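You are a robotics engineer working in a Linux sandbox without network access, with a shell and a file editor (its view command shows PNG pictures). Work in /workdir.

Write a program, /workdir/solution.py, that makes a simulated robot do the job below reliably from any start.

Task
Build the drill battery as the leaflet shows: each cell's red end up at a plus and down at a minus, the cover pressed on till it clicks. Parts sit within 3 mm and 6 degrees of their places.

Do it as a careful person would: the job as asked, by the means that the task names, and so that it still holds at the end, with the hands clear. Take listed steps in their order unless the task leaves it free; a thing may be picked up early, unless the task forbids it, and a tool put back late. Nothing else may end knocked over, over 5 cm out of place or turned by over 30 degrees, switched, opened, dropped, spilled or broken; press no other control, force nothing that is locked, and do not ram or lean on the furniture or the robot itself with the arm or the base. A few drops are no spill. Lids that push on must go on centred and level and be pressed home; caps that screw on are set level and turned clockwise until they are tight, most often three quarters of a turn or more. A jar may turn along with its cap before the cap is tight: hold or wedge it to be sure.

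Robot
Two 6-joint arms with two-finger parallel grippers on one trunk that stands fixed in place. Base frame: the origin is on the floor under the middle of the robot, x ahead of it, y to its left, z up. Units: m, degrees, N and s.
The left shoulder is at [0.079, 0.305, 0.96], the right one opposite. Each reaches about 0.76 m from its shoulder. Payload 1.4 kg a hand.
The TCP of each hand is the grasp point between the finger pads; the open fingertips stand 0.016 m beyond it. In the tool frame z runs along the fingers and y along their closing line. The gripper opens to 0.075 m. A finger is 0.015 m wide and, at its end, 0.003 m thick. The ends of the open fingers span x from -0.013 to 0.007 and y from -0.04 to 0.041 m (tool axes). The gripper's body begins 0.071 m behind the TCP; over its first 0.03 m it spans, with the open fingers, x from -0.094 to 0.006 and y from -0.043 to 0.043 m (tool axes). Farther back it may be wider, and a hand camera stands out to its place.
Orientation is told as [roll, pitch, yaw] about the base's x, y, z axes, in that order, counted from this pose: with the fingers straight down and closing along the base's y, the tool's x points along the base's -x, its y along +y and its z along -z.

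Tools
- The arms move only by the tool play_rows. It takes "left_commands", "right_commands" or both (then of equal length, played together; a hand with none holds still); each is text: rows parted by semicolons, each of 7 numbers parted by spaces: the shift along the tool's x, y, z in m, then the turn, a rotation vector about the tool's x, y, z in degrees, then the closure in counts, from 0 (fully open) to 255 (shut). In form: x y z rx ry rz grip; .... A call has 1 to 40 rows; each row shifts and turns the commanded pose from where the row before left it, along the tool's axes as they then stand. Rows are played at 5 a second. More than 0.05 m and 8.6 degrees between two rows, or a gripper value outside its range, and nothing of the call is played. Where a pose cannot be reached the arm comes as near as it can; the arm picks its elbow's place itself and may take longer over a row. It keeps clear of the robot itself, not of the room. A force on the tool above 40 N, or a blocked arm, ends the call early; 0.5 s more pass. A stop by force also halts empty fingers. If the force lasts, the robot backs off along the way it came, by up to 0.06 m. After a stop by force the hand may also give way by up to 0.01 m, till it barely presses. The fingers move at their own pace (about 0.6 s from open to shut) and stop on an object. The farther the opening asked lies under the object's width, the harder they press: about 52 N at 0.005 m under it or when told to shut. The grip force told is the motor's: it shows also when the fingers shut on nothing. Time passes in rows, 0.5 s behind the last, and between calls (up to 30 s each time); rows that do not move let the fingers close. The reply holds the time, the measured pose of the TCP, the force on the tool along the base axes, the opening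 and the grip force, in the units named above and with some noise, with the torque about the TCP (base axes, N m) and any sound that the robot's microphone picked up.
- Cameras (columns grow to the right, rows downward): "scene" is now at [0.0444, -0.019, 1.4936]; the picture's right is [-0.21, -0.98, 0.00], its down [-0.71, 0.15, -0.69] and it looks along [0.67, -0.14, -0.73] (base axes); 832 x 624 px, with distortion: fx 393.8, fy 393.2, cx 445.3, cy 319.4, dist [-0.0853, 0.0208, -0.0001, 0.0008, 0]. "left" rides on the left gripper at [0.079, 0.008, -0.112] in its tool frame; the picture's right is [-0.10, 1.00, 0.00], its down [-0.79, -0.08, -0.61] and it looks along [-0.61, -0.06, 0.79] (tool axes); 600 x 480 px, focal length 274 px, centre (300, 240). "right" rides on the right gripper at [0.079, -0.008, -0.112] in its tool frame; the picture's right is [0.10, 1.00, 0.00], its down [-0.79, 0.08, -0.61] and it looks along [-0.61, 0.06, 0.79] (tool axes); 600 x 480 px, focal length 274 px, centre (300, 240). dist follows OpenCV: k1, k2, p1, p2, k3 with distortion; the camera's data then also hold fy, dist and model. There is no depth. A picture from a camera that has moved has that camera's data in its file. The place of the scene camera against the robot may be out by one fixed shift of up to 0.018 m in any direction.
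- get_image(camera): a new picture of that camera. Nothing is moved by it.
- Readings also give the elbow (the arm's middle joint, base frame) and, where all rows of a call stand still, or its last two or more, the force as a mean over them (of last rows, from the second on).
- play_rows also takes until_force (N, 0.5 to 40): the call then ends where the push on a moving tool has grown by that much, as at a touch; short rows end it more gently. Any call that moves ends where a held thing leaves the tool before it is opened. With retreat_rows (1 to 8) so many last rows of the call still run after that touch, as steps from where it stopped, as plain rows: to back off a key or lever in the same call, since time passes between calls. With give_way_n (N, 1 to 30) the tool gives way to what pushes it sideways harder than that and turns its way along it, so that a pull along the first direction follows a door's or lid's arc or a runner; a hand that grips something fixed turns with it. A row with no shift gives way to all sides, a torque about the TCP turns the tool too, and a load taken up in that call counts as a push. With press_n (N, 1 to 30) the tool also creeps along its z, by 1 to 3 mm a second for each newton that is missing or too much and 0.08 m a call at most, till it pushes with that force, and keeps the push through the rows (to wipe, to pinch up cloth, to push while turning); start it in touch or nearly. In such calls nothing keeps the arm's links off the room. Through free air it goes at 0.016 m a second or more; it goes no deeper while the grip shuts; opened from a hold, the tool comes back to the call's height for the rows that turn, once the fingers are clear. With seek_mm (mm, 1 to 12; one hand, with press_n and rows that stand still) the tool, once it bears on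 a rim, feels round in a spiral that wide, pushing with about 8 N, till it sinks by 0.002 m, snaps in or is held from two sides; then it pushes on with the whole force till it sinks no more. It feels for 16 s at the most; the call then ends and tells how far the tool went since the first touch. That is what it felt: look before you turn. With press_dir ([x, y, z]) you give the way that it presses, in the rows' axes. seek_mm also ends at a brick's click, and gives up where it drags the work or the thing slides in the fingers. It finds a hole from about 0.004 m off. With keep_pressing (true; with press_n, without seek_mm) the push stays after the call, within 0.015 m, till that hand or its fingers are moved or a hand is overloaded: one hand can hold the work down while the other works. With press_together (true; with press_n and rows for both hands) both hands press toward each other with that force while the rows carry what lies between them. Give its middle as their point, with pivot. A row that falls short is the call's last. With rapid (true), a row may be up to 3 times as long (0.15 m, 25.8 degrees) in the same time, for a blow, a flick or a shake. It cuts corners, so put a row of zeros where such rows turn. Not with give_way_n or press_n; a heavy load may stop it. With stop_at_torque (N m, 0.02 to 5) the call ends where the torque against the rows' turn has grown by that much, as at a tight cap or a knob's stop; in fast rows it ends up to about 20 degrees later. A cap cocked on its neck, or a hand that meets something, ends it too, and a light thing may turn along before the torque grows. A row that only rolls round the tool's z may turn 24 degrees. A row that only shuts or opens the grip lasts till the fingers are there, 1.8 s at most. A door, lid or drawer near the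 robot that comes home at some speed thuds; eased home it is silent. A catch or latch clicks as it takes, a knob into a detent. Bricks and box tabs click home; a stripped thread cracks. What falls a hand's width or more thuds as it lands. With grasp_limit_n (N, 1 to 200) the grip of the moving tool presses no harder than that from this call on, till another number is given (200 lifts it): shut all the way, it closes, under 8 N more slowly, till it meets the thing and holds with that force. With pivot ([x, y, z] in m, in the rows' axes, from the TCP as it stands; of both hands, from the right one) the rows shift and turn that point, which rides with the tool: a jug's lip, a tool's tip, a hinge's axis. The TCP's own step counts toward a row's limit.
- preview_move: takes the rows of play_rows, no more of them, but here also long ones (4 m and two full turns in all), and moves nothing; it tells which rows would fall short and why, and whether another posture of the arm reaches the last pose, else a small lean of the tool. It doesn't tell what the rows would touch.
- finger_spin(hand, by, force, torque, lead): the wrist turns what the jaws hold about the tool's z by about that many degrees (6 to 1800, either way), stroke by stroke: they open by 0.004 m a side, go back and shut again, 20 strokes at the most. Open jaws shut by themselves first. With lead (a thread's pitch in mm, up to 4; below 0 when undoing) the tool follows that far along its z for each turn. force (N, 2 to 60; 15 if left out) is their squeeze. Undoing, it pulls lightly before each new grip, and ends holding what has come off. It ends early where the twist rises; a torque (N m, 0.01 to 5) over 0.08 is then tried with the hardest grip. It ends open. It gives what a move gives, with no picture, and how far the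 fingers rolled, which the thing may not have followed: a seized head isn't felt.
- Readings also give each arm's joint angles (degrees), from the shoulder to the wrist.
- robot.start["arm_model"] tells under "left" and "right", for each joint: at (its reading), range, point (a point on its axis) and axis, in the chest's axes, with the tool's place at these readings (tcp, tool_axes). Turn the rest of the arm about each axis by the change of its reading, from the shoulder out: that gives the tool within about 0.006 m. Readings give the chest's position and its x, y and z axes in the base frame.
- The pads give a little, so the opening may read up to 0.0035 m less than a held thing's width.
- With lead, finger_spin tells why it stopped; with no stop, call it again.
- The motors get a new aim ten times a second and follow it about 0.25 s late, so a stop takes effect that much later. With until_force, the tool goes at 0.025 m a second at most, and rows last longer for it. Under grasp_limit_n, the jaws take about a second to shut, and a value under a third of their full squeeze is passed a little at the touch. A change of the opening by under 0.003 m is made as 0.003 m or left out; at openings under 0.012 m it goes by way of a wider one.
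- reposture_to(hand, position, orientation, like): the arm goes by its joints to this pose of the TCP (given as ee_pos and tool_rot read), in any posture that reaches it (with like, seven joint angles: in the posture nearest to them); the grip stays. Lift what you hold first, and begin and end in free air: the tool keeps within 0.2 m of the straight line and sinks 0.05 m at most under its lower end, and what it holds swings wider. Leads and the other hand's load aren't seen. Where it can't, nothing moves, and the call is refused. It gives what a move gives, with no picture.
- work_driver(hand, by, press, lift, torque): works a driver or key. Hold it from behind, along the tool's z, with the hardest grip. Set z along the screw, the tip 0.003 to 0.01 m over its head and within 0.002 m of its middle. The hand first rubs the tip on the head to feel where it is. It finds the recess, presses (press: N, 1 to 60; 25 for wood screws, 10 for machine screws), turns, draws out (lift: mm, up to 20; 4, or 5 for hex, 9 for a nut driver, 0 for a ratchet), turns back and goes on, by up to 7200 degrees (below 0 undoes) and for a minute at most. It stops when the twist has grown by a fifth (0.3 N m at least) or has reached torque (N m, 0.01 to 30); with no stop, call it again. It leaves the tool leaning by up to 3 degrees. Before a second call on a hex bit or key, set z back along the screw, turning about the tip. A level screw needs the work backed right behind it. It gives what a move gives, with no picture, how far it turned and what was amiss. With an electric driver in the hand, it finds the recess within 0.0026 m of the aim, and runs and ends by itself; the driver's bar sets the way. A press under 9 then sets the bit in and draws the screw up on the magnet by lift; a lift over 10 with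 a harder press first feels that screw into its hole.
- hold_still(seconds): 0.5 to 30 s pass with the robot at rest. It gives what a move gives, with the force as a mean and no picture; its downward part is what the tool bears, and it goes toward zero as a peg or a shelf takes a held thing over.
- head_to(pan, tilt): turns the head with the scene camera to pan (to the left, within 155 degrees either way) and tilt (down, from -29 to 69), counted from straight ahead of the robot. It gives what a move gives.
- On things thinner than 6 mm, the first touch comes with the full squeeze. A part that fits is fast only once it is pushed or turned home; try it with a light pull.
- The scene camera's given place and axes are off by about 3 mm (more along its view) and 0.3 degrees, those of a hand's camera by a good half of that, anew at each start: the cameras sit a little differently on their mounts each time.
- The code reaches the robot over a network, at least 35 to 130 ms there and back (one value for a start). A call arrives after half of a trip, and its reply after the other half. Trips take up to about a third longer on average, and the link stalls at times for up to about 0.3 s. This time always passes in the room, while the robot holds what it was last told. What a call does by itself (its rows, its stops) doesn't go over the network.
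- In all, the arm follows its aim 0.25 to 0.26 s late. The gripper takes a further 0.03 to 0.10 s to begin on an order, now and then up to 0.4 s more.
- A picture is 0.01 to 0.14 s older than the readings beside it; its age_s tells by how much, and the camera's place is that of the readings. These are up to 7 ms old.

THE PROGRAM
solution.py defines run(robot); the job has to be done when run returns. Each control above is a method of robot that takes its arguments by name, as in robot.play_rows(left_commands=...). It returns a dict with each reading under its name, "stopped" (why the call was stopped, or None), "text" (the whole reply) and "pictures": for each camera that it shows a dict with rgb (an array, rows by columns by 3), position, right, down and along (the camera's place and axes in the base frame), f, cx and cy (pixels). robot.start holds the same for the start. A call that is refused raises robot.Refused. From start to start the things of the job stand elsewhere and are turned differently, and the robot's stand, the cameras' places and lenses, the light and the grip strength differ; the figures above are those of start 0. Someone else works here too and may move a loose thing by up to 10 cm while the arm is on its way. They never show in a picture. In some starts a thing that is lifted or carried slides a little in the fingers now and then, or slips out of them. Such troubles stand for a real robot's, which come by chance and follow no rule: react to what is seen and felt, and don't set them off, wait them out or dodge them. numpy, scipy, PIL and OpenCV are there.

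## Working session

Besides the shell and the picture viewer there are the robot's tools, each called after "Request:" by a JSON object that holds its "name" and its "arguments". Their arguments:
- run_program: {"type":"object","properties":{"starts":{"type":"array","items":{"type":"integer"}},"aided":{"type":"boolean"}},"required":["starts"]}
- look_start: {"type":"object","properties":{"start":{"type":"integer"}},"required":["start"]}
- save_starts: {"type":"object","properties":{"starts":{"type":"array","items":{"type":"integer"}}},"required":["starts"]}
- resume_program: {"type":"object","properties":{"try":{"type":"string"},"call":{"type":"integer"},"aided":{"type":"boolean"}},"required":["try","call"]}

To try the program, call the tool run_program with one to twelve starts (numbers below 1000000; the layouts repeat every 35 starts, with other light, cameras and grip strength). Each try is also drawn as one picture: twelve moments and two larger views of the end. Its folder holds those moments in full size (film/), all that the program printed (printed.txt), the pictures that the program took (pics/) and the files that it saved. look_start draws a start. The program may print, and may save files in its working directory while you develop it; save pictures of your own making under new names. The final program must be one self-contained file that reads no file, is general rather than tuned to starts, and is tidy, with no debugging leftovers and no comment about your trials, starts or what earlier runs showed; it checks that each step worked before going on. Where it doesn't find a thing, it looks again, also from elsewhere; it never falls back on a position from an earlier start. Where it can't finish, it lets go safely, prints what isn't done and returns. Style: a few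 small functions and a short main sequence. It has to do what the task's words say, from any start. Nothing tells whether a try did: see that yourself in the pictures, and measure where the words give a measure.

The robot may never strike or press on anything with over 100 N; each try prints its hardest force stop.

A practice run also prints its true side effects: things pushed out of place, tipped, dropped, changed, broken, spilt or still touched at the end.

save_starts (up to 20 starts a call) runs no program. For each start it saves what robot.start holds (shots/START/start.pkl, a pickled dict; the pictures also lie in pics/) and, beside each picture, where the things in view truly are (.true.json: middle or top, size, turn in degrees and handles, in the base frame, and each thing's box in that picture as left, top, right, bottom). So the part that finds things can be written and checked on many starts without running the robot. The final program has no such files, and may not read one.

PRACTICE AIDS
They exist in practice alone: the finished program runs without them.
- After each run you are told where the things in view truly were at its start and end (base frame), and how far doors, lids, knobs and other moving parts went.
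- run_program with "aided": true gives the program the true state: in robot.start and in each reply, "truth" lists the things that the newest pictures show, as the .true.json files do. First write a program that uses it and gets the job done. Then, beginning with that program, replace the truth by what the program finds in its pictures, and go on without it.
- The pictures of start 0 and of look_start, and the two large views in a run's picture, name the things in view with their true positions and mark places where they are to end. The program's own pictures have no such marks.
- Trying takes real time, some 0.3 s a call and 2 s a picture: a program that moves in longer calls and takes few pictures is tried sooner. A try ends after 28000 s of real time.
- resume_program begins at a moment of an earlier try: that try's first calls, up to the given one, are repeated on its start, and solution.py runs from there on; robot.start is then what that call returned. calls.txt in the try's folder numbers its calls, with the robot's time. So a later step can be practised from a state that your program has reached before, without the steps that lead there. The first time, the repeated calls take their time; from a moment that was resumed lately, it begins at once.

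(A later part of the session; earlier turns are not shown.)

```bash
cd /workdir && ls parts && wc -l parts/* && cat parts/g_job.py
```

```text
a_geometry.py
b_shapes.py
c_vision.py
d_arm.py
e_survey.py
f_plan.py
g_job.py
z_debug.py
  111 parts/a_geometry.py
  126 parts/b_shapes.py
  207 parts/c_vision.py
  168 parts/d_arm.py
  170 parts/e_survey.py
  124 parts/f_plan.py
  481 parts/g_job.py
   41 parts/z_debug.py
 1428 total
# ---------------------------------------------------------------- the job

# How a part goes in: from where the case is looked at (away from the camera, above the seat), the edges to be passed
# (height above the seat, play), how much each of the six ways to miss counts, and how much nearer than it is it seems.
Fitting = namedtuple("Fitting", "lookouts edges weights nearer")
CELL_FITTING = Fitting([(0, 0.07)], [(0.043, 2.0), (0.0258, 0.8)], (1000, 1000, 250, 25, 25, 2), 0.0016)
FITTINGS = {
    BOARD.name: Fitting([(0.02, 0.05)], [(0.009, 0.8)], (1000, 1000, 250, 20, 40, 68), 0),
    COVER.name: Fitting([(0.035, 0.095), (0, 0.085)], [(0.0394, 0.9), (0.0264, 1.5), (0.008, 0.8)],
                        (800, 800, 250, 30, 40, 55), 0),
}
HOVER, PASSED, SINK = 0.005, 0.004, 0.01
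GRASP_WEIGHTS = np.diag([500, 700, 500, 25, 25, 25])
HEAD_POSES = [(0, 56), (-15, 52), (15, 52), (0, 64)]
OVER_CASE = box((-85, 85), (-38, 38), (0, 100))

BOARD_SEAT, COVER_SEAT = shift(z=FLOOR + CELL_LENGTH), shift(z=LEDGE)
STEPS = [(PLUS_CELL if plus else MINUS_CELL, shift(x / 1000, y / 1000, FLOOR)) for x, y, plus in ROWS[0] + ROWS[1]]
STEPS += [(BOARD, BOARD_SEAT), (COVER, COVER_SEAT)]


def way_in(kind, seat):
    """The lowest pose to which the hand takes a part, and how far it comes down to it."""
    lookouts, edges, *_ = FITTINGS.get(kind.name, CELL_FITTING)
    lowest = edges[-1][0] - SINK
    return seat @ shift(z=lowest), lookouts[-1][1] - lowest


class Job:
    def __init__(self, robot):
        self.robot = robot
        self.arms = [Arm(robot, side) for side in ("left", "right")]
        self.case, self.board, self.cover = Thing(CASE), Thing(BOARD), Thing(COVER)
        self.things, self.head_poses = [], cycle(HEAD_POSES)

    def solids(self, *left_out):
        return [PLATFORM] + [solid for thing in self.things if thing not in left_out for solid in thing.hull(thing.pose)]

    def loose(self, *kinds):
        return [thing for thing in self.things if thing.kind in kinds]

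    def busy(self):
        return [arm for arm in self.arms if arm.load]

    def missing(self, things):
        """How many parts are neither among the things, nor in a hand, nor fitted."""
        kinds = [thing.kind for thing in things + [arm.load for arm in self.busy()]]
        kinds += [kind for kind, _ in self.case.parts]
        return max(10 - sum(kind in CELLS for kind in kinds), 0) + sum(kind not in kinds for kind in (CASE, BOARD, COVER))

    # ------------------------------------------------------------ moving

    def travel(self, arm, goal):
        """Swings the arm to joint angles, arching as high as it takes to clear everything."""
        count = int(np.abs((goal - arm.q) * [1.5, 1.5, 1.5, 1, 1, 1]).max() / 5) + 3
        share = (1 - np.cos(np.linspace(0, np.pi, count + 1)[1:, None])) / 2
        for arch in (0, 3, 6, 10, 15, 22, 30):
            path = arm.q + share * (goal - arm.q) - arch * np.sin(np.pi * share) ** 0.6 * [0, 1, 0, -0.7, 0, 0]
            path = path.clip(LOWEST - 2, HIGHEST + 2)
            gaps = clearance(arm.tool(np.vstack([arm.q, path])), arm.width, self.solids(), arm.cargo())
            if gaps.min() > min(0.02, gaps[0] - 0.002, gaps[-1] - 0.002):
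                break
        note("travel", arm.side, "arch", arch, "gap %.3f" % gaps.min(), goal.round())  #DBG
        arm.follow(path)

    def park(self, arms):
        for arm in arms:
            if np.abs(arm.q - PARKED).max() > 8:
                self.travel(arm, PARKED)

    def go(self, arm, goal):
        self.park([other for other in self.arms if other is not arm])
        self.travel(arm, arm.joints(goal))

    # ------------------------------------------------------------ looking

    def survey(self):
        """Charts the bench with the head, from one side after another till no part is missing."""
        self.park(self.arms)
        taken = [kind for kind, _ in self.case.parts] + [arm.load.kind for arm in self.busy()]
        parts, charts = [part for part in (self.case, self.board, self.cover) if part.kind not in taken], []
        for pan, tilt in islice(self.head_poses, len(HEAD_POSES)):
            self.robot.head_to(pan=pan, tilt=tilt)
            view = View(self.robot.get_image(camera="scene")["pictures"]["scene"])
            for arm in self.arms:
                view = view.without(arm.tool(), arm.cargo())
            charts.append(chart(view, parts))
            note("survey", self.missing(charts[-1]), [(t.kind.name[-6:], (t.pose[:2, 3] * 1000).round().tolist()) for t in charts[-1]])  #DBG
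            if not self.missing(charts[-1]):
                break
        self.things = min(charts, key=self.missing)
        if self.case.pose is None:
            raise Setback("the case is not found")
        if self.case in parts and self.case not in self.things:
            self.things.append(self.case)

    def sight(self, arm, view, thing, span=24):
        """Finds a thing that is not held in the hand's picture, renews its pose, and learns from it.

        It is looked for within span pixels; with no span, a larger part is taken to be where it just was.
        """
        round_, prior = thing.kind in CELLS, inv(view.pose) @ thing.pose
        view = view.without(view.pose @ inv(arm.eye()), fingers(arm.width) + [PALM] + arm.cargo())
        if round_:
            fit = find_cell(view, thing, span, placed(self.case.shape(), inv(view.pose) @ self.case.pose))
        else:
            fit = find_part(view, thing, span) if span else track_part(view, thing)
        keep("sight", thing, arm, np.packbits(view.free), fit, fit, prior)  #DBG
        note("sight", thing.kind.name[-6:], "%.2f" % fit.score, mm(inv(prior) @ fit.pose))  #DBG
        if fit.score < (0.3 if span else 0.2):
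            raise Setback("the %s is not where it was" % thing.kind.name)
        if apart(view.pose @ fit.pose, thing.pose) > 0.035:
            thing.charted = None
        elif upright(thing.pose) and thing.pose[2, 3] < BENCH + 0.015 and (upright(inv(prior) @ fit.pose) or not round_):
            known, across = (thing.pose, 1) if thing.charted is None else (thing.charted, 0.005)
            spread = [across, across] + ([0.004, 0.05, 0.05, 9] if round_ else [0.001, 0.015, 0.015, 8 * across])
            height = BENCH + (0.003 if thing is self.case else 0.002 * round_)
            arm.sightings.append((arm.q, fit.pose, level(known, height), spread))
            arm.calibrate()
        thing.pose = arm.tool() @ arm.eye() @ fit.pose
        if round_:
            thing.pose = plumbed(thing.pose)

    def in_hand(self, arm, view, give=0.0004):
        """Finds the held thing in the hand's picture; returns its pose in the camera's frame."""
        thing, prior = arm.load, inv(arm.eye()) @ arm.held
        others = [] if thing is self.case else placed(self.case.shape(), inv(view.pose) @ self.case.pose)
        if thing.kind in CELLS:
            fit = find_held_cell(view, thing, prior, give, others)
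        else:
            view = view.without(arm.tool(), fingers(arm.width) + [PALM])
            rough = match(view, thing.shape(), [prior], 20, 3)[0]
            fit = refine(view, thing.shape(), rough.pose, prior, (0.02, 0.02, 0.02, 0.1, 0.1, 0.1), others)
        keep("held", thing, arm, np.packbits(view.free), fit, fit, prior)  #DBG
        note("held", thing.kind.name[-6:], "%.2f" % fit.score, mm(inv(prior) @ fit.pose))  #DBG
        if fit.score < 0.15:
            raise Setback("the %s is not seen in the hand" % thing.kind.name)
        arm.held = arm.eye() @ fit.pose
        return fit.pose

    def take_aim(self, arm, span=0):
        """Finds the held part and the case in one picture."""
        view = arm.look()
        found = self.in_hand(arm, view)
        if arm.load.kind in CELLS:
            arm.centrings.append(found @ [0, 0, 0.038, 1])
        self.sight(arm, view, self.case, span)
        arm.held = arm.eye() @ found

    def look_over(self, thing, arms):
        """Takes a picture of a thing from above, with the arm that gets there best; returns both, if there is one."""
        attitudes = turn("z", SPINS)[:, None] @ turn("y", -TILTS) @ DOWN
        tools = shift(*thing.pose[:2, 3], BENCH + 0.03) @ attitudes @ shift(z=-0.105)
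        cost = np.array([stance_cost(arm, tools, 0.02, WIDEST, self.solids()) + (TILTS / 35) ** 2 for arm in arms])
        if not np.isfinite(cost).any():
            return []
        n, spin, tilt = np.unravel_index(cost.argmin(), cost.shape)
        arms[n].set_opening(arms[n].width if arms[n].load else WIDEST)
        self.go(arms[n], tools[spin, tilt])
        return [(arms[n], arms[n].look())]

    def get_bearings(self):
        """Looks at the case and at one more part with each hand, to learn how far the arms' readings are off."""
        for arm in self.arms:
            parts = sorted(self.loose(BOARD, COVER), key=lambda part: apart(part.pose, arm.tool(PARKED)))
            for thing in parts[:1] + [self.case]:
                for _, view in self.look_over(thing, [arm]):
                    self.sight(arm, view, thing, span=60)
            note("errors", arm.side, arm.errors * np.repeat([1, 1000], 6))  #DBG

    def search(self, kind, seat):
        """Looks with a hand for what the head has missed: at the next seat, and on and round the larger parts."""
        for part in [self.case] + self.loose(COVER, BOARD):
            if self.busy() or not self.missing(self.things):
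                return
            for arm, view in self.look_over(part, self.arms):
                with suppress(Setback):
                    self.sight(arm, view, part, span=40)
                view.pose = arm.tool() @ arm.eye()
                bare = view.without(self.case.pose, [carry(T, corners(k.hull)) for k, T in self.case.parts])
                guesses = [Thing(kind, self.case.pose @ seat)] * (part is self.case and not self.accounted(kind))
                guesses += [Thing(PLUS_CELL, shift(*view.on_level(uv, BENCH + 0.035)) @ inv(CENTRE))
                            for uv in green_blots(bare, 60)]
                for guess in guesses:
                    with suppress(Setback):
                        self.admit(arm, view, guess, part, kind, seat)

    def accounted(self, kind):
        return kind not in CELLS and bool(self.loose(kind))

    def admit(self, arm, view, guess, near, kind, seat):
        """Enters a guessed thing as fitted or as loose, if it is there and not yet known."""
        def known():
            cells = [cell.middle() for cell in self.loose(*CELLS)]
            cells += [(self.case.pose @ T @ CENTRE)[:3, 3] for k, T in self.case.parts]
            return guess.kind in CELLS and any(norm(middle - guess.middle()) < 0.018 for middle in cells)

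        if apart(guess.pose, near.pose) > 0.14 or not self.missing(self.things):
            return
        self.sight(arm, view, guess)
        view.pose = arm.tool() @ arm.eye()
        note("admit", guess.kind.name, mm(inv(self.case.pose @ seat) @ guess.pose), known())  #DBG
        if known():
            return
        if guess.kind in CELLS:
            guess.turn_to(kind)
        if guess.kind is kind and kind is not COVER and upright(guess.pose) and norm((guess.pose - self.case.pose @ seat)[:3, 3]) < 0.005:
            self.case.parts.append((kind, seat))
        else:
            self.things.append(guess)

    # ------------------------------------------------------------ handling

    def approach(self, thing, plan):
        """Brings the open hand down towards a thing, looking twice; tells whether it lies as the plan assumed."""
        arm = plan.arm
        note("== take", thing.kind.name, arm.side, "cost %.1f" % plan.cost, plan.grip.width, "tilt %.0f" % (180 - lean_of(plan.grasp)), mm(plan.start), mm(plan.goal))  #DBG
        if thing.kind in CELLS:
            thing.pose = plan.start
        arm.set_opening(plan.grip.opening)
        self.go(arm, shift(z=LIFT) @ thing.pose @ plan.grasp)
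        self.sight(arm, arm.look(), thing, span=40)
        if lean_of(inv(plan.start) @ thing.pose) < 12:
            arm.glide(shift(z=0.028) @ thing.pose @ plan.grasp)
            with suppress(Setback):
                self.sight(arm, arm.look(), thing)
        return lean_of(inv(plan.start) @ thing.pose) < 12

    def take(self, thing, plan):
        """Grips a thing that the hand has approached, and lifts it."""
        arm, goal = plan.arm, thing.pose @ plan.grasp
        arm.glide(goal, 0.008)
        note("reach", mm(inv(goal) @ arm.tool()))  #DBG
        short = (arm.tool() - goal)[2, 3]
        if short > 0.009:
            raise Setback("the fingers do not get down to the %s" % thing.kind.name)
        if short < 0.005:
            arm.settle(goal, np.eye(4), GRASP_WEIGHTS, 1.5)
        held = inv(arm.tool()) @ thing.pose
        note("grasp", mm(inv(plan.grasp) @ inv(held)))  #DBG
        arm.grip(0)
        note("width", arm.width)  #DBG
        thing.charted = None
        if abs(arm.width - plan.grip.width) > 0.004:
            arm.grip(plan.grip.opening)
            raise Setback("the fingers missed the %s" % thing.kind.name)
        arm.load, arm.held = thing, held
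        self.things.remove(thing)
        arm.rise(LIFT)
        self.in_hand(arm, arm.look(), give=0.01)

    def best_goal(self, arm, goals, rise):
        """The goal, however a cell is spun, that the arm reaches best with its load; or None."""
        goals = spun(arm.load.kind, goals)
        cost = stance_cost(arm, goals @ inv(arm.held), rise, arm.width + 0.01, self.solids(), slack=2)
        return goals[cost.argmin()] if np.isfinite(cost).any() else None

    def release(self, arm):
        arm.load.pose, arm.load = arm.tool() @ arm.held, None
        arm.grip(arm.width + 0.011)
        arm.rise(0.04)

    def set_down(self, arm, goal):
        self.go(arm, shift(z=LIFT) @ goal @ inv(arm.held))
        self.in_hand(arm, arm.look())
        arm.glide(shift(z=0.012) @ goal @ inv(arm.held))
        arm.settle(shift(z=0.012) @ goal, arm.held, 0.7 * GRASP_WEIGHTS, 1.5)
        arm.glide(shift(z=-0.007) @ goal @ inv(arm.held), 0.004, free=False)
        note("set down", mm(inv(goal) @ arm.tool() @ arm.held))  #DBG
        self.things.append(arm.load)
        self.release(arm)

    def line_up(self, arm, crossing, weights, play):
        """Brings the held part to where a dip will carry it through the crossing, a pose in the case's frame."""
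        arc, up = arm.arc()[0], np.eye(6)[2]
        hover = crossing @ untwist(HOVER * arc)
        weights = np.diag(weights) @ (np.eye(6) - np.outer(arc - up, up))
        if abs((self.case.pose @ hover - arm.tool() @ arm.held)[2, 3]) > 0.004:
            arm.glide(self.case.pose @ hover @ inv(arm.held), 0.008, free=False)
        for look in range(3):
            self.take_aim(arm)
            note("aim", mm(inv(self.case.pose @ hover) @ arm.tool() @ arm.held))  #DBG
            if not arm.settle(self.case.pose @ hover, arm.held, weights, play * (1 + 0.3 * look)):
                break

    def lower(self, arm, seat):
        """Lowers the held part past one edge after another; where it catches, feels for the way in."""
        def place(away, above):
            return seat @ shift(*away * ahead + [0, 0, above])

        def over(edge):
            return (inv(self.case.pose @ seat) @ arm.tool() @ arm.held)[2, 3] - edge

        lookouts, edges, weights, nearer = FITTINGS.get(arm.load.kind.name, CELL_FITTING)
        ahead = unit((inv(arm.held) @ arm.eye())[:3, 3] * [-1, -1, 0])
        for lookout, span in zip(lookouts, (24, 0)):
            self.go(arm, self.case.pose @ place(*lookout) @ inv(arm.held))
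            self.take_aim(arm, span)
        for edge, play in edges:
            if over(edge) > -PASSED:
                self.line_up(arm, place(-nearer, edge), weights, play)
                keep("hover", edge, arm, seat, self.case.pose, -nearer, 0)  #DBG
                arm.dip(over(edge) + 0.002)
                arm.rise(-SINK - over(edge), 0.004)
                note("edge", edge, "OK" if over(edge) < -PASSED else "BLOCKED", mm(inv(self.case.pose @ seat) @ arm.tool() @ arm.held), arm.reply[arm.side + "_contact_force"])  #DBG
            if over(edge) > -PASSED:
                arm.feel()
                note("felt", edge, "IN" if over(edge) < -PASSED else "STUCK", mm(inv(self.case.pose @ seat) @ arm.tool() @ arm.held), arm.reply[arm.side + "_contact_force"])  #DBG
            if over(edge) > -PASSED:
                raise Setback("the %s does not go in" % arm.load.kind.name)

    def press_home(self, arm):
        """Bears down on the middle of the held cover, harder each time, till it clicks."""
        for force in (16, 24, 31, 36):
            with suppress(Setback):
                arm.push(carry(arm.held, [(0, 0, 0.02)])[0], force)
            note("push", force, mm(inv(self.case.pose @ COVER_SEAT) @ arm.tool() @ arm.held), arm.reply[arm.side + "_contact_force"], arm.reply[arm.side + "_wrist_torque"])  #DBG
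            if "snap" in arm.heard or "click" in arm.heard:
                return
        raise Setback("the cover does not click")

    def inspect(self, arm, kind, seat):
        """Checks that a part just let go sits in its place."""
        view, without = arm.look(), self.case.shape()
        self.case.parts.append((kind, seat))
        with suppress(Setback):
            self.sight(arm, view, self.case, 18)
        view, case = view.without(arm.tool(), fingers(arm.width) + [PALM]), inv(arm.tool() @ arm.eye()) @ self.case.pose
        points = carry(seat, corners([rod(0, 0, (30, 43), 22)] if kind in CELLS else kind.hull))
        shapes = [self.case.shape(), without, without + placed(kind.shape, seat @ shift(z=0.012))]
        scores = [likeness(view, shape, case, points) for shape in shapes]
        note("inspect", kind.name[-6:], np.round(scores, 2))  #DBG
        if np.argmax(scores):
            self.case.parts.pop()
            raise Setback("the %s does not sit in its place" % kind.name)

    def mat_spots(self, kind):
        """Poses in which a part would stand firmly on the mat."""
        mat = self.loose(MAT)[0]
        if kind in CELLS:
            spots = mat.pose @ shift(*np.array(list(product(np.arange(-2, 3) * 0.028, np.arange(-4, 5) * 0.027))).T, 0.003)
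            room = np.min([distance(spots[:, :3, 3], solid) for solid in self.solids()], 0)
            return spots[room > 0.035]
        places = shift(*np.array(list(product((-0.04, -0.018, 0.005), np.arange(-2, 3) * 0.03))).T, 0.003)
        spots = (mat.pose @ places[:, None] @ turn("z", SPINS)).reshape(-1, 4, 4)
        return spots[self.on_mat(spots)]

    def on_mat(self, poses):
        feet = carry(inv(self.loose(MAT)[0].pose) @ poses, list(product((-0.055, 0.055), (-0.015, 0.015), [0])))
        return (np.abs(feet[..., :2]) < (0.075, 0.13)).all((-1, -2))

    def put_aside(self, arm):
        """Stands a held cell on the mat, and puts any other part where it was taken from."""
        goal = self.best_goal(arm, self.mat_spots(arm.load.kind), LIFT) if arm.load.kind in CELLS else None
        self.set_down(arm, arm.load.pose if goal is None else goal)

    def choose(self, kind, goal, rise):
        """The part to fetch next, and the first leg of its way.

        A cell that has fallen on the case comes first, then one that stands the right way up, then one that lies.
        """
        def rank(thing):
            outside = distance(carry(inv(self.case.pose), [thing.middle()])[0], OVER_CASE) > 0
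            return outside, round(lean_of(thing.pose) / 90)

        def plan(thing):
            return plan_transfers(self.arms, kind, thing.pose, [goal], rise, self.solids(thing))[0]

        for cell in self.loose(*CELLS) * (kind in CELLS):
            cell.turn_to(kind)
            cell.pose = shift(z=max(0, BENCH + 0.011 - cell.middle()[2])) @ cell.pose
        if not self.loose(kind):
            raise Setback("no %s is found" % kind.name)
        first = min(map(rank, self.loose(kind)))
        thing = min([thing for thing in self.loose(kind) if rank(thing) == first], key=lambda thing: plan(thing).cost)
        if kind in CELLS:
            return thing, plan_relay(self.arms, thing, goal, rise, self.mat_spots(kind), self.solids(thing))
        return thing, plan(thing)

    def fetch(self, kind, seat):
        """Picks up a part of the kind in a grip that takes it to the seat, by way of the mat if need be."""
        for _ in range(8):
            goal, rise = way_in(kind, self.case.pose @ seat)
            thing, plan = self.choose(kind, goal, rise)
            if not plan.arm:
                for arm, view in self.look_over(thing, self.arms):
                    self.sight(arm, view, thing, span=60)
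            elif self.approach(thing, plan):
                self.take(thing, plan)
                if apart(plan.goal, goal) < 0.001:
                    return plan.arm
                self.set_down(plan.arm, plan.goal)
        raise Setback("the %s cannot be fetched" % kind.name)

    # ------------------------------------------------------------ the steps

    def place_case(self):
        """Stands the case on the mat where the hands can best fit all the parts."""
        case = self.case
        for arm in self.busy():
            self.put_aside(arm)
        spots = np.vstack([[case.pose], self.mat_spots(CASE)])
        moves = plan_transfers(self.arms, CASE, case.pose, spots, LIFT, self.solids(case))
        cost = np.r_[1.5 * (not self.on_mat(case.pose)), 1 + 0.5 * costs(moves[1:])]
        for part in self.loose(BOARD, COVER):
            goals, rise = way_in(part.kind, spots @ (BOARD_SEAT if part is self.board else COVER_SEAT))
            solids = self.solids(part, case, *self.loose(*CELLS))
            cost += costs(plan_transfers(self.arms, part.kind, part.pose, goals, rise, solids)).clip(0, 20)
        places, index = np.unique(spots[:, :3, 3] + [0, 0, 0.02], axis=0, return_inverse=True)
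        for cell in self.loose(*CELLS):
            cost += 0.3 * costs(plan_transfers(self.arms, cell.kind, cell.pose, shift(*places.T), 0.05, [])).clip(0, 5)[index]
        if cost.argmin():
            plan = moves[cost.argmin()]
            if not self.approach(case, plan):
                raise Setback("the case does not stand level")
            self.take(case, plan)
            self.set_down(plan.arm, plan.goal)
            self.survey()

    def fit(self, step):
        """Fetches the part for one of the steps and seats it in the case."""
        kind, seat = STEPS[step]
        self.search(kind, seat)
        if len(self.case.parts) > step:
            return
        arm = self.busy()[0] if self.busy() else self.fetch(kind, seat)
        goal = self.best_goal(arm, *way_in(kind, self.case.pose @ seat))
        if goal is None:
            raise Setback("the %s cannot be brought to its place in this grip" % kind.name)
        seat = seat @ turn("z", yaw_of(inv(self.case.pose @ seat) @ goal))
        arm.heard, self.case.charted = "", None
        self.lower(arm, seat)
        if kind is COVER:
            self.press_home(arm)
        self.release(arm)
        self.inspect(arm, kind, seat)

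    def recover(self, regrip):
        """Backs the hands off and charts the bench anew; with regrip, also puts down what they hold."""
        for arm in self.arms:
            if np.abs(arm.q - PARKED).max() > 8:
                arm.shunned.append(arm.q)
                arm.rise(max(0, BENCH + 0.13 - arm.tool()[2, 3]))
            if arm.width < 0.002:
                arm.load = None
        self.survey()
        for arm in self.busy() * regrip:
            self.put_aside(arm)

    def attempt(self, step, *arguments):
        """Carries out a step, and after a setback recovers and tries it again."""
        for count in range(10):
            try:
                if count:
                    self.recover(regrip=count % 2 == 0)
                return step(*arguments)
            except (Setback, self.robot.Refused) as setback:
                note("SETBACK", setback)  #DBG
                trouble = setback
        raise Setback(trouble)

    def give_up(self, trouble):
        """Puts down what the hands hold, takes them away and tells what is left to do."""
        with suppress(Setback, self.robot.Refused):
            self.recover(regrip=True)
            self.park(self.arms)
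        left = Counter(kind.name for kind, _ in STEPS[len(self.case.parts):])
        print("Stopped because %s. Still to be fitted: %s." % (trouble, dict(left) or "nothing"))


def run(robot):
    job = Job(robot)
    try:
        job.attempt(job.survey)
        job.attempt(job.get_bearings)
        job.attempt(job.place_case)
        for step in range(len(STEPS)):
            job.attempt(job.fit, step)
        job.attempt(job.park, job.arms)
    except Setback as trouble:
        job.give_up(trouble)
```

```bash
cd /workdir && cat parts/d_arm.py && cat sm.sh && cat build.py
```

```text
# ---------------------------------------------------------------- an arm

SHOULDER = np.array([0, 1.0, 0, 0, 0, 0])
DRAG = np.array([0.58, 1.1, 1.1, 1.33, 1.1, 0.93])
BACKLASH = np.array([0.16, 0.08, 0.03, 0.05, 0.11, 0.08])
LEAST_STEP = np.array([0.2, 0.55, 0.45, 0.15, 0.12, 0.12])
SCATTER = np.array([0.13, 0.3, 0.3, 0.17, 0.13, 0.13])
STIFFNESS = np.radians([80, 80, 80, 10, 10, 10])
ERROR_SPREAD = np.r_[0.7, 1, 1, 4, 3, 3, [0.015] * 3, [0.002] * 3]
PARKED = np.array([-50, -5, 103, 72, 90, 0.0])
WIDEST = 0.075


def drag(q):
    """How far each joint trails its aim; the shoulder's friction grows with its load."""
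    return DRAG + 0.9 * np.sin(np.radians(q[1])) * SHOULDER


class Arm:
    """Moves one arm despite its joints' friction, and learns how far its readings are off.

    q holds the joint angles, way the sense in which each joint last moved, and aim the angles last commanded;
    bias is the part of their difference that friction does not explain.
    errors holds six joint offsets, a shift of the arm's base and a shift of its camera.
    load is the thing in the fingers, and held its pose in the tool's frame.
    shunned lists postures that led to setbacks.
    """

    def __init__(self, robot, side):
        self.robot, self.side, self.sign = robot, side, 1 if side == "left" else -1
        self.way, self.bias, self.closure = np.zeros(6), np.array([0, -0.3, -0.25, -0.1, 0, 0]), 0
        self.load, self.held, self.heard, self.shunned = None, None, "", []
        self.read(robot.start)
        self.aim = self.q.copy()
        self.mount = inv(forward(self.sign, self.q)) @ camera_pose(robot.start["pictures"][side])
        self.mount[:3, 3] = 0.079, 0.0077 * self.sign, -0.1125
        self.errors, self.sightings, self.centrings = np.zeros(12), [], []

    def read(self, reply):
        turned = Rotation.from_euler("xyz", reply[self.side + "_tool_rot"], degrees=True)
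        self.q = inverse(self.sign, pose(reply[self.side + "_ee_pos"], turned) @ DOWN) - self.way * BACKLASH
        self.width = reply[self.side + "_width"]
        self.heard += reply["text"]
        self.reply = reply  #DBG

    def tool(self, q=None):
        return shift(*self.errors[6:9]) @ forward(self.sign, (self.q if q is None else q) + self.errors[:6])

    def eye(self):
        return shift(*self.errors[9:]) @ self.mount

    def joints(self, T):
        return inverse(self.sign, shift(*-self.errors[6:9]) @ T) - self.errors[:6]

    def cargo(self):
        """Points all over each solid of the load, in the tool's frame."""
        return [lattice(solid) for solid in self.load.hull(self.held)] if self.load else []

    def look(self):
        view = View(self.robot.get_image(camera=self.side)["pictures"][self.side])
        view.pose = self.tool() @ self.eye()
        return view

    def calibrate(self):
        """Fits the errors to where things were seen, and to held things lying midway between the fingers."""
        def misfit(errors):
            self.errors = errors
            seen = twist(inv(known) @ self.tool(q) @ self.eye() @ found) / spread
            aside = [(self.eye() @ point)[1] / 3e-4 for point in self.centrings]
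            return np.r_[np.arcsinh(seen.ravel()), aside, errors / ERROR_SPREAD]

        q, found, known, spread = (np.array(column) for column in zip(*self.sightings))
        self.errors = least_squares(misfit, self.errors, x_scale=ERROR_SPREAD).x

    def play(self, aims):
        """Commands the joint angles row by row, halving rows that are too long."""
        route = np.array([self.aim, *aims])
        while True:
            poses = forward(self.sign, route)
            steps = twist(inv(poses[:-1]) @ poses[1:]) * np.repeat([1, 180 / np.pi], 3)
            long = np.flatnonzero((norm(steps[:, :3], axis=1) > 0.045) | (norm(steps[:, 3:], axis=1) > 8))
            if not len(long):
                break
            route = np.insert(route, long + 1, (route[long] + route[long + 1]) / 2, axis=0)
        for first in range(0, len(steps), 40):
            stopped = self.send(steps[first:first + 40], route[min(first + 40, len(steps))])
            if stopped:
                raise Setback("the %s arm %s" % (self.side, stopped))

    def send(self, steps, aim, **options):
        """Plays rows that end at the aim; returns why they were stopped, if they were."""
        rows = [" ".join("%.6f" % value for value in step) + " %d" % self.closure for step in steps]
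        reply = self.robot.play_rows(**{self.side + "_commands": ";".join(rows)}, **options)
        self.read(reply)
        self.aim = self.q.copy() if reply["stopped"] else aim
        trace("play", self, self.aim, len(rows))  #DBG
        return reply["stopped"]

    def follow(self, path, kick=0.0, free=True):
        """Moves along joint angles, leading each joint by its drag; a move through free air teaches the bias."""
        start, aims = self.q, []
        moving = np.abs(path - start).max(0) > 0.1
        for before, after in zip([start, *path], path):
            self.way = np.where(moving & (after != before), np.sign(after - before), self.way)
            lead = self.way * drag(after)
            aims.append(self.bias + np.where(moving, after + lead, start + 0.3 * lead))
        self.play([aims[0] + kick * moving * self.way * drag(start), *aims[1:], aims[-1]])
        slid = self.way * (self.q - [start, *path][-min(len(path) + 1, 5)]) > 0.4
        trace("follow", self, start, path[-1], self.way * moving, slid & free)  #DBG
        self.bias += 0.2 * free * slid * (path[-1] - self.q).clip(-0.5, 0.5)

    def glide(self, goal, pace=0.012, free=True):
        """Moves the tool straight to the goal, by pace metres a row at most."""
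        here = self.tool()
        step = twist(inv(here) @ goal)
        count = int(max(norm(step[:3]), 0.2 * norm(step[3:])) / pace) + 1
        line = np.array([here @ untwist(step * k / count) for k in range(1, count + 1)])
        self.follow(self.joints(line).clip(LOWEST - 2, HIGHEST + 2), free=free)

    def rise(self, height, pace=0.012):
        self.glide(shift(z=height) @ self.tool(), pace, free=False)

    def arc(self):
        """For each metre that the shoulder alone raises the load: how the load moves, and how the joints turn."""
        step = twist(inv(self.tool() @ self.held) @ self.tool(self.q + 0.1 * SHOULDER) @ self.held)
        return step / step[2], 0.1 * SHOULDER / step[2]

    def dip(self, depth):
        """Lowers the load by the shoulder alone, which keeps it to a known arc."""
        self.follow(self.q - np.outer([0.6, 1], depth * self.arc()[1]), free=False)

    def settle(self, goal, held, weights, tolerance):
        """Nudges as few joints as will do, till the held frame lies near the goal; returns how many nudges it took."""
        kick = np.array([0.2, 0.1, 0.1, 0.2, 0.2, 0.2])
        for nudges in range(7):
            misses = twist(inv(goal) @ self.tool(self.q + np.eye(7, 6, -1) * 0.1) @ held) @ weights.T
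            trace("settle", self, misses[0])  #DBG
            if norm(misses[0]) < tolerance * (1 + nudges / 8):
                break
            slopes, choices = (misses[1:] - misses[0]).T / 0.1, []
            for used in map(np.array, list(product((0, 1), repeat=6))[1:]):
                lever = slopes * used
                step = -np.linalg.solve(lever.T @ lever + np.eye(6) * 1e-8, lever.T @ misses[0])
                step = np.sign(step) * np.abs(step).clip(LEAST_STEP, 3) * used
                choices.append((norm(misses[0] + slopes @ step) ** 2 + norm(SCATTER * lever) ** 2, step))
            start, step = self.q, min(choices, key=lambda choice: choice[0])[1]
            self.follow(np.array([start + step]), kick, free=False)
            kick += 0.12 * ((self.q - start) * step < 0.3 * step ** 2)
        return nudges

    def push(self, point, force):
        """Bears down with force newtons on a point fixed to the tool, by offsetting the soft joints' aims; eases off."""
        heights = (self.tool(self.q + np.eye(7, 6, -1) * 0.1) @ [*point, 1])[:, 2]
        offset = force * (heights[0] - heights[1:]) / np.radians(0.1) / STIFFNESS
        self.way, rest = np.sign(offset), self.q + self.bias
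        aim = rest + offset + np.clip(offset, -drag(self.q), drag(self.q))
        self.play([*np.linspace(self.aim, aim, 6)[1:], aim, aim, *np.linspace(aim, rest, 4)])

    def feel(self):
        """Bears down lightly on the load and feels round till it sinks in."""
        self.send(np.zeros((2, 6)), self.aim, press_n=8, seek_mm=4, press_dir=(-self.tool()[2, :3]).tolist())

    def set_opening(self, opening):
        self.closure = int(round(255 * (1 - min(opening, WIDEST) / WIDEST)))

    def grip(self, opening):
        self.set_opening(opening)
        self.play([self.q + self.bias + 0.3 * self.way * drag(self.q)] * 2)
#!/bin/bash
# summary of runs
for d in "$@"; do echo "== $d: $(tail -1 $d/calls.txt) blocked $(grep -c BLOCKED $d/notes.txt) ok $(grep -c ' OK ' $d/notes.txt) inspects $(grep -c inspect $d/notes.txt)"; grep -E "SETBACK|admit|wide|swung" $d/notes.txt | cut -c1-150 | head -${N:-12}; cat $d/printed.txt | tail -5; done
import glob,sys,re
final='final' in sys.argv
extra=[a for a in sys.argv[1:] if a.endswith('.py')]
files=sorted(glob.glob('/workdir/parts/[a-y]_*.py'))+extra+([] if final else ['/workdir/parts/z_debug.py'])
text='\n\n'.join(open(f).read() for f in files)
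if final: text=''.join(l for l in text.splitlines(True) if '#DBG' not in l)
open('/workdir/solution.py','w').write(text);compile(text,'solution.py','exec');print(len(text.splitlines()),'lines')
```

```bash
cd /workdir && cat parts/a_geometry.py parts/b_shapes.py parts/z_debug.py
```

```text
"""Builds the drill battery: two rows of cells, the link board, then the cover.

Poses are 4 x 4 matrices in metres; angles are in degrees; the parts' sizes are in millimetres.
"""
from collections import Counter, namedtuple
from contextlib import suppress
from copy import copy
from itertools import cycle, islice, product

import cv2
import numpy as np
from numpy.linalg import inv, norm
from scipy.optimize import least_squares
from scipy.spatial.transform import Rotation


class Setback(Exception):
    """A step did not work out."""


# ---------------------------------------------------------------- geometry

def shift(x=0.0, y=0.0, z=0.0):
    T = np.tile(np.eye(4), np.broadcast(x, y, z).shape + (1, 1))
    T[..., 0, 3], T[..., 1, 3], T[..., 2, 3] = x, y, z
    return T


def turn(axis, degrees):
    i, j = {"x": (1, 2), "y": (2, 0), "z": (0, 1)}[axis]
    angle = np.radians(degrees)
    T = np.tile(np.eye(4), np.shape(angle) + (1, 1))
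    T[..., i, i] = T[..., j, j] = np.cos(angle)
    T[..., j, i], T[..., i, j] = np.sin(angle), -np.sin(angle)
    return T


def pose(position, rotation):
    T = shift(*position)
    T[:3, :3] = rotation.as_matrix()
    return T


def twist(T):
    """A pose as six numbers: shift, then rotation vector in radians."""
    return np.concatenate([T[..., :3, 3], Rotation.from_matrix(T[..., :3, :3]).as_rotvec()], -1)


def untwist(six):
    return pose(six[:3], Rotation.from_rotvec(six[3:]))


def carry(T, points):
    return np.asarray(points) @ np.swapaxes(T[..., :3, :3], -1, -2) + T[..., None, :3, 3]


def unit(v):
    return v / (norm(v, axis=-1, keepdims=True) + 1e-12)


def yaw_of(T):
    return np.degrees(np.arctan2(T[1, 0], T[0, 0]))


def lean_of(T):
    return np.degrees(np.arccos(np.clip(T[2, 2], -1, 1)))


def upright(T):
    return lean_of(T) < 8


def level(T, z):
    return shift(T[0, 3], T[1, 3], z) @ turn("z", yaw_of(T))


def apart(A, B):
    return norm(A[:2, 3] - B[:2, 3])


# ---------------------------------------------------------------- kinematics

DOWN = turn("y", 180)
WRIST_TO_TCP = shift(0.044, 0, 0.1663)
LOWEST = np.array([-140, -80, 27, -84, 8, -113.0])
HIGHEST = np.array([100, 112, 168, 84, 172, 113.0])


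def forward(sign, q):
    """The tool's pose for joint angles q of the left (sign 1) or right (sign -1) arm."""
    q = np.moveaxis(q, -1, 0)
    return (shift(0.06, 0.3 * sign, 0.96) @ turn("z", -sign * q[0]) @ shift(0.02) @ turn("y", q[1])
            @ shift(z=0.264) @ turn("y", q[2] - 90) @ shift(0.245, 0, 0.06) @ turn("y", q[3] - 90)
            @ shift(z=-0.074) @ turn("x", sign * (q[4] - 90)) @ turn("z", sign * q[5]) @ DOWN @ WRIST_TO_TCP)


def inverse(sign, T):
    """Joint angles for tool poses; a pose beyond reach gets a stretched elbow."""
    x, y, z = np.moveaxis((T @ inv(WRIST_TO_TCP))[..., :3, 3] - [0.06, 0.3 * sign, 0.96], -1, 0)
    swing = np.degrees(np.arctan2(y, x))
    M = turn("z", -swing) @ T @ DOWN
    pitch = np.arctan2(M[..., 0, 2], M[..., 2, 2])
    out, up = np.hypot(x, y) - 0.02 + 0.074 * np.sin(pitch), z + 0.074 * np.cos(pitch)
    upper, fore = 0.264, np.hypot(0.245, 0.06)
    bend = np.arccos(np.clip((out ** 2 + up ** 2 - upper ** 2 - fore ** 2) / (2 * upper * fore), -1, 1))
    shoulder = np.arctan2(out, up) - np.arctan2(fore * np.sin(bend), upper + fore * np.cos(bend))
    elbow = bend + np.arctan2(0.06, 0.245)
    side = np.pi / 2 - sign * np.arcsin(np.clip(M[..., 1, 2], -1, 1))
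    roll = sign * np.arctan2(M[..., 1, 0], M[..., 1, 1])
    angles = [np.radians(-sign * swing), shoulder, elbow, pitch + np.pi - shoulder - elbow, side, roll]
    return np.degrees(np.stack(angles, -1))
# ---------------------------------------------------------------- shapes

Solid = namedtuple("Solid", "round frame half colour")

BLACK, PIT, GREY, SILVER = (36, 36, 40), (12, 12, 14), (65, 66, 70), (150, 150, 158)
WHITE, RED, GREEN, ORANGE = (190, 190, 195), (165, 35, 30), (22, 90, 38), (180, 80, 35)
BEIGE, SLATE, WOOD, UNKNOWN = (200, 198, 180), (85, 88, 110), (102, 85, 70), (0, 0, 0)


def box(x, y, z, colour=UNKNOWN):
    low, high = np.array([x, y, z]).T / 1000
    return Solid(False, shift(*(low + high) / 2), np.abs(high - low) / 2, colour)


def rod(x, y, z, width, colour=UNKNOWN, lying=0):
    frame = shift(*np.array([x, y, np.mean(z)]) / 1000) @ turn("x", lying)
    return Solid(True, frame, np.array([width, width, z[1] - z[0]]) / 2000, colour)


def placed(shape, T):
    return [solid._replace(frame=T @ solid.frame) for solid in shape]


def corners(shape):
    signs = np.array(list(product((1, -1), repeat=3)))
    return np.vstack([carry(solid.frame, signs * solid.half) for solid in shape])


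def lattice(solid):
    """Points all over a solid's box, 25 mm apart at most."""
    return carry(solid.frame, list(product(*[np.linspace(-h, h, int(h / 0.0125) + 2) for h in solid.half])))


def distance(points, solid):
    """How far each point lies outside the solid."""
    local = np.abs((points - solid.frame[:3, 3]) @ solid.frame[:3, :3])
    if solid.round:
        local[..., 0], local[..., 1] = np.hypot(local[..., 0], local[..., 1]), -1
    over = local - solid.half
    return norm(over.clip(0), axis=-1) + over.max(-1).clip(None, 0)


BENCH, BLOCK_HEIGHT = 0.74, 0.016
CELL_LENGTH, FLOOR, MOUTH, POST_TOP, LEDGE = 0.043, 0.004, 0.0298, 0.056, 0.0226
CENTRE = shift(z=CELL_LENGTH / 2)
FLIP = CENTRE @ turn("x", 180) @ inv(CENTRE)
LYING = shift(z=0.0112) @ turn("y", 90) @ inv(CENTRE)

Pocket = namedtuple("Pocket", "x y plus")
ROWS = [[Pocket(25 * k, 12.4 * side, (k % 2 == 0) == (side < 0)) for k in range(-2, 3)] for side in (1, -1)]


def case_shape():
    """The red post stands at -x, the white one at +x."""
    shape = [box((-61.9, 61.9), (-24.7, 24.7), (0, 3.7), PIT), box((-61.9, 61.9), (-0.6, 0.6), (0, 28.8), PIT),
             rod(-68, 0, (29.8, 54.5), 8, RED), rod(68, 0, (29.8, 54.5), 5, (250, 250, 250))]
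    shape += [box((x - 0.6, x + 0.6), (-24.7, 24.7), (0, 28.8), PIT) for x in (-37.5, -12.5, 12.5, 37.5)]
    for s in (1, -1):
        shape += [box((-77, 77), (s * 24.7, s * 30), (0, 22.6), BLACK),
                  box((s * 61.9, s * 77), (-30, 30), (0, 22.6), BLACK),
                  box((-74.2, 74.2), (s * 24.7, s * 27), (22.6, 29.8), BLACK),
                  box((s * 61.9, s * 74.2), (-27, 27), (22.6, 29.8), BLACK),
                  box((-61.9, 61.9), (s * 24.69, s * 24.7), (0, 29.79), PIT),
                  box((s * 61.89, s * 61.9), (-24.7, 24.7), (0, 29.79), PIT)]
    for x, y, plus in ROWS[0] + ROWS[1]:
        shape += [rod(x, 30.4 * np.sign(y), (13.4, 13.5), 14, RED if plus else WHITE, lying=90),
                  rod(x, y, (3.75, 3.85), 18, (110, 20, 20) if plus else GREY)]
    return shape


def cell_shape():
    return [rod(0, 0, (0, 0.1), 19.6, SILVER), rod(0, 0, (1.4, 34.8), 22.4, GREEN), rod(0, 0, (34.8, 41.4), 22.7, RED),
            rod(0, 0, (41.4, 41.5), 22.4, GREEN), rod(0, 0, (42.8, 42.9), 19.7, RED), rod(0, 0, (42.9, 43), 8, SILVER)]


def board_shape():
    shape = [box((-73.5, 73.5), (-24.8, 24.8), (0, 2), ORANGE), box((-35.6, -14.4), (-7.6, 7.6), (2, 48.7), BLACK),
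             rod(-68, 0, (2, 2.1), 9.2, (70, 58, 45)), rod(68, 0, (2, 2.1), 6.2, (70, 58, 45))]
    shape += [box((x - 4, x + 4), (-17, 17), (2, 2.1), WHITE) for x in (-50, 0, 25, 50)]
    return shape + [box((-31, -19), (s * 7.6, s * 8.1), (32.6, 46.6), (200, 130, 30)) for s in (1, -1)]


def cover_shape():
    return [box((-77, 77), (-30, 30), (0, 37), BEIGE), box((-41, -9), (-13, 13), (37, 59.8), BEIGE),
            box((-37.2, -12.8), (-9.1, 9.1), (59.8, 59.9), (70, 68, 55)), box((4, 64), (-17, 17), (37, 37.1), SLATE)]


def block_shape():
    holes = [(-27, -55), (-27, 0), (-27, 55), (27, 0), (27, 55)]
    return [box((-55, 55), (-80, 80), (0, 16), (100, 76, 58))] + [rod(x, y, (16, 16.1), 25, (50, 38, 30)) for x, y in holes]


def leaflet_shape():
    """The leaning sheet with its drawings; the origin lies in the middle of its front foot."""
    drawings = [(170, 217, 106, 195), (162, 227, 6, 96), (167, 223, -93, -4), (157, 230, -192, -104),
                (22, 97, 105, 195), (27, 120, -45, 93), (41, 97, -195, -57)]
    sheet = [box((0, 302), (-210, 210), (-2, 0), (170, 160, 150))]
    return placed(sheet + [box(d[:2], d[2:], (0, 1), GREY) for d in drawings], turn("y", -60))


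Kind = namedtuple("Kind", "name shape hull")
PLUS_CELL = Kind("cell with its red end up", cell_shape(), [rod(0, 0, (0, 43), 22)])
MINUS_CELL = Kind("cell with its red end down", placed(cell_shape(), FLIP), PLUS_CELL.hull)
CASE = Kind("case", case_shape(),
            [box((-77, 77), (-30, 30), (0, 30)), rod(-68, 0, (0, 56), 8), rod(68, 0, (0, 56), 5)])
BOARD = Kind("link board", board_shape(),
             [box((-73.5, 73.5), (-25, 25), (0, 2)), box((-35.6, -14.4), (-7.7, 7.7), (2, 50))])
COVER = Kind("cover", cover_shape(),
             [box((-77, 77), (-30, 30), (0, 37)), box((-41, -9), (-13, 13), (37, 60))])
MAT = Kind("mat", [box((-75, 75), (-130, 130), (0, 3), (70, 95, 120)), box((-100, 100), (-150, 150), (-1, 0), WOOD)], [])
BLOCK = Kind("cell block", block_shape(), [box((-55, 55), (-80, 80), (0, 14))])
LEAFLET = Kind("leaflet", leaflet_shape(), placed([box((0, 305), (-215, 215), (-90, 5))], turn("y", -60)))
CELLS = (PLUS_CELL, MINUS_CELL)
SOCKET = rod(0, 0, (0, 13), 23.5)
PLATFORM = box((-300, 155), (-450, 450), (700, 900))

FINGER = np.array([(7, 0, 16), (7, 3, 16), (-8, 0, 16), (-8, 3, 16), (8, 0, -60), (8, 22, -52), (4, 26, -70),
                   (-68, 0, -70), (-68, 8, -70), (-68, 0, -36), (-68, 8, -36)]) / 1000


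def fingers(width):
    """The corners of both fingers in the tool's frame."""
    return [(FINGER + [0, width / 2, 0]) * [1, side, 1] for side in (1, -1)]


PALM = np.array(list(product((-0.094, 0.012), (-0.055, 0.055), (-0.062, -0.1))))
import pickle as _pickle
_LOG=[];_TXT=[]
np.set_printoptions(precision=2,suppress=True,linewidth=200)
def mm(T):
    t=twist(T);return np.r_[t[:3]*1000,np.degrees(t[3:])].round(1)
_ROBOT=[None,0,0.]
def note(*a):
    with open('notes.txt','a') as f: print('[%d %.0f]'%(_ROBOT[1],_ROBOT[2]),*a,file=f)
def trace(kind,arm,*a):
    r=arm.reply
    if kind=='play':
        _LOG.append((kind,arm.side,arm.q.copy(),a[0].copy(),r[arm.side+'_contact_force'],r[arm.side+'_wrist_torque'],r.get(arm.side+'_mean force'),_ROBOT[1]))
        extra=[l for l in r['text'].split('\n') if not l.startswith(("clock","left_","right_","chest","head ","left joints","right joints"))]
        if extra or r['stopped']: note('TEXT',r['stopped'],extra)
    else: _LOG.append((kind,arm.side,arm.bias.copy(),*a,_ROBOT[1]))
def _plain(x):
    if isinstance(x,Kind): return x.name
    if isinstance(x,Thing): return dict(kind=x.kind.name,pose=x.pose,parts=_plain(x.parts))
    if isinstance(x,Arm): return dict(side=x.side,q=x.q.copy(),aim=x.aim.copy(),errors=x.errors.copy(),mount=x.mount,width=x.width,bias=x.bias.copy())
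    if isinstance(x,(tuple,list)): return [_plain(y) for y in x]
    return x.copy() if isinstance(x,np.ndarray) else x
def keep(*a): _LOG.append((*_plain(a),_ROBOT[1]))
class _Spy:
    def __init__(s,r): s.r=r;s.start=r.start;s.Refused=r.Refused;s.truth=r.start.get('truth')
    def __getattr__(s,n):
        def call(**k):
            _ROBOT[1]+=1
            r=getattr(s.r,n)(**k);_ROBOT[2]=r.get('clock',_ROBOT[2])
            if n=='get_image':
                s.truth=r.get('truth');p=dict(r['pictures'][k['camera']])
                _LOG.append(('pic',k['camera'],p,s.truth,_ROBOT[1]))
            return r
        return call
_run=run
def run(robot):
    _ROBOT[0]=_Spy(robot)
    try: _run(_ROBOT[0])
    finally:
        for k,l in enumerate(_LOG):
            if l[0]=='pic': l[2]['rgb']=cv2.imencode('.png',np.ascontiguousarray(l[2]['rgb']))[1]
        _pickle.dump(_LOG,open('log.pkl','wb'))
```

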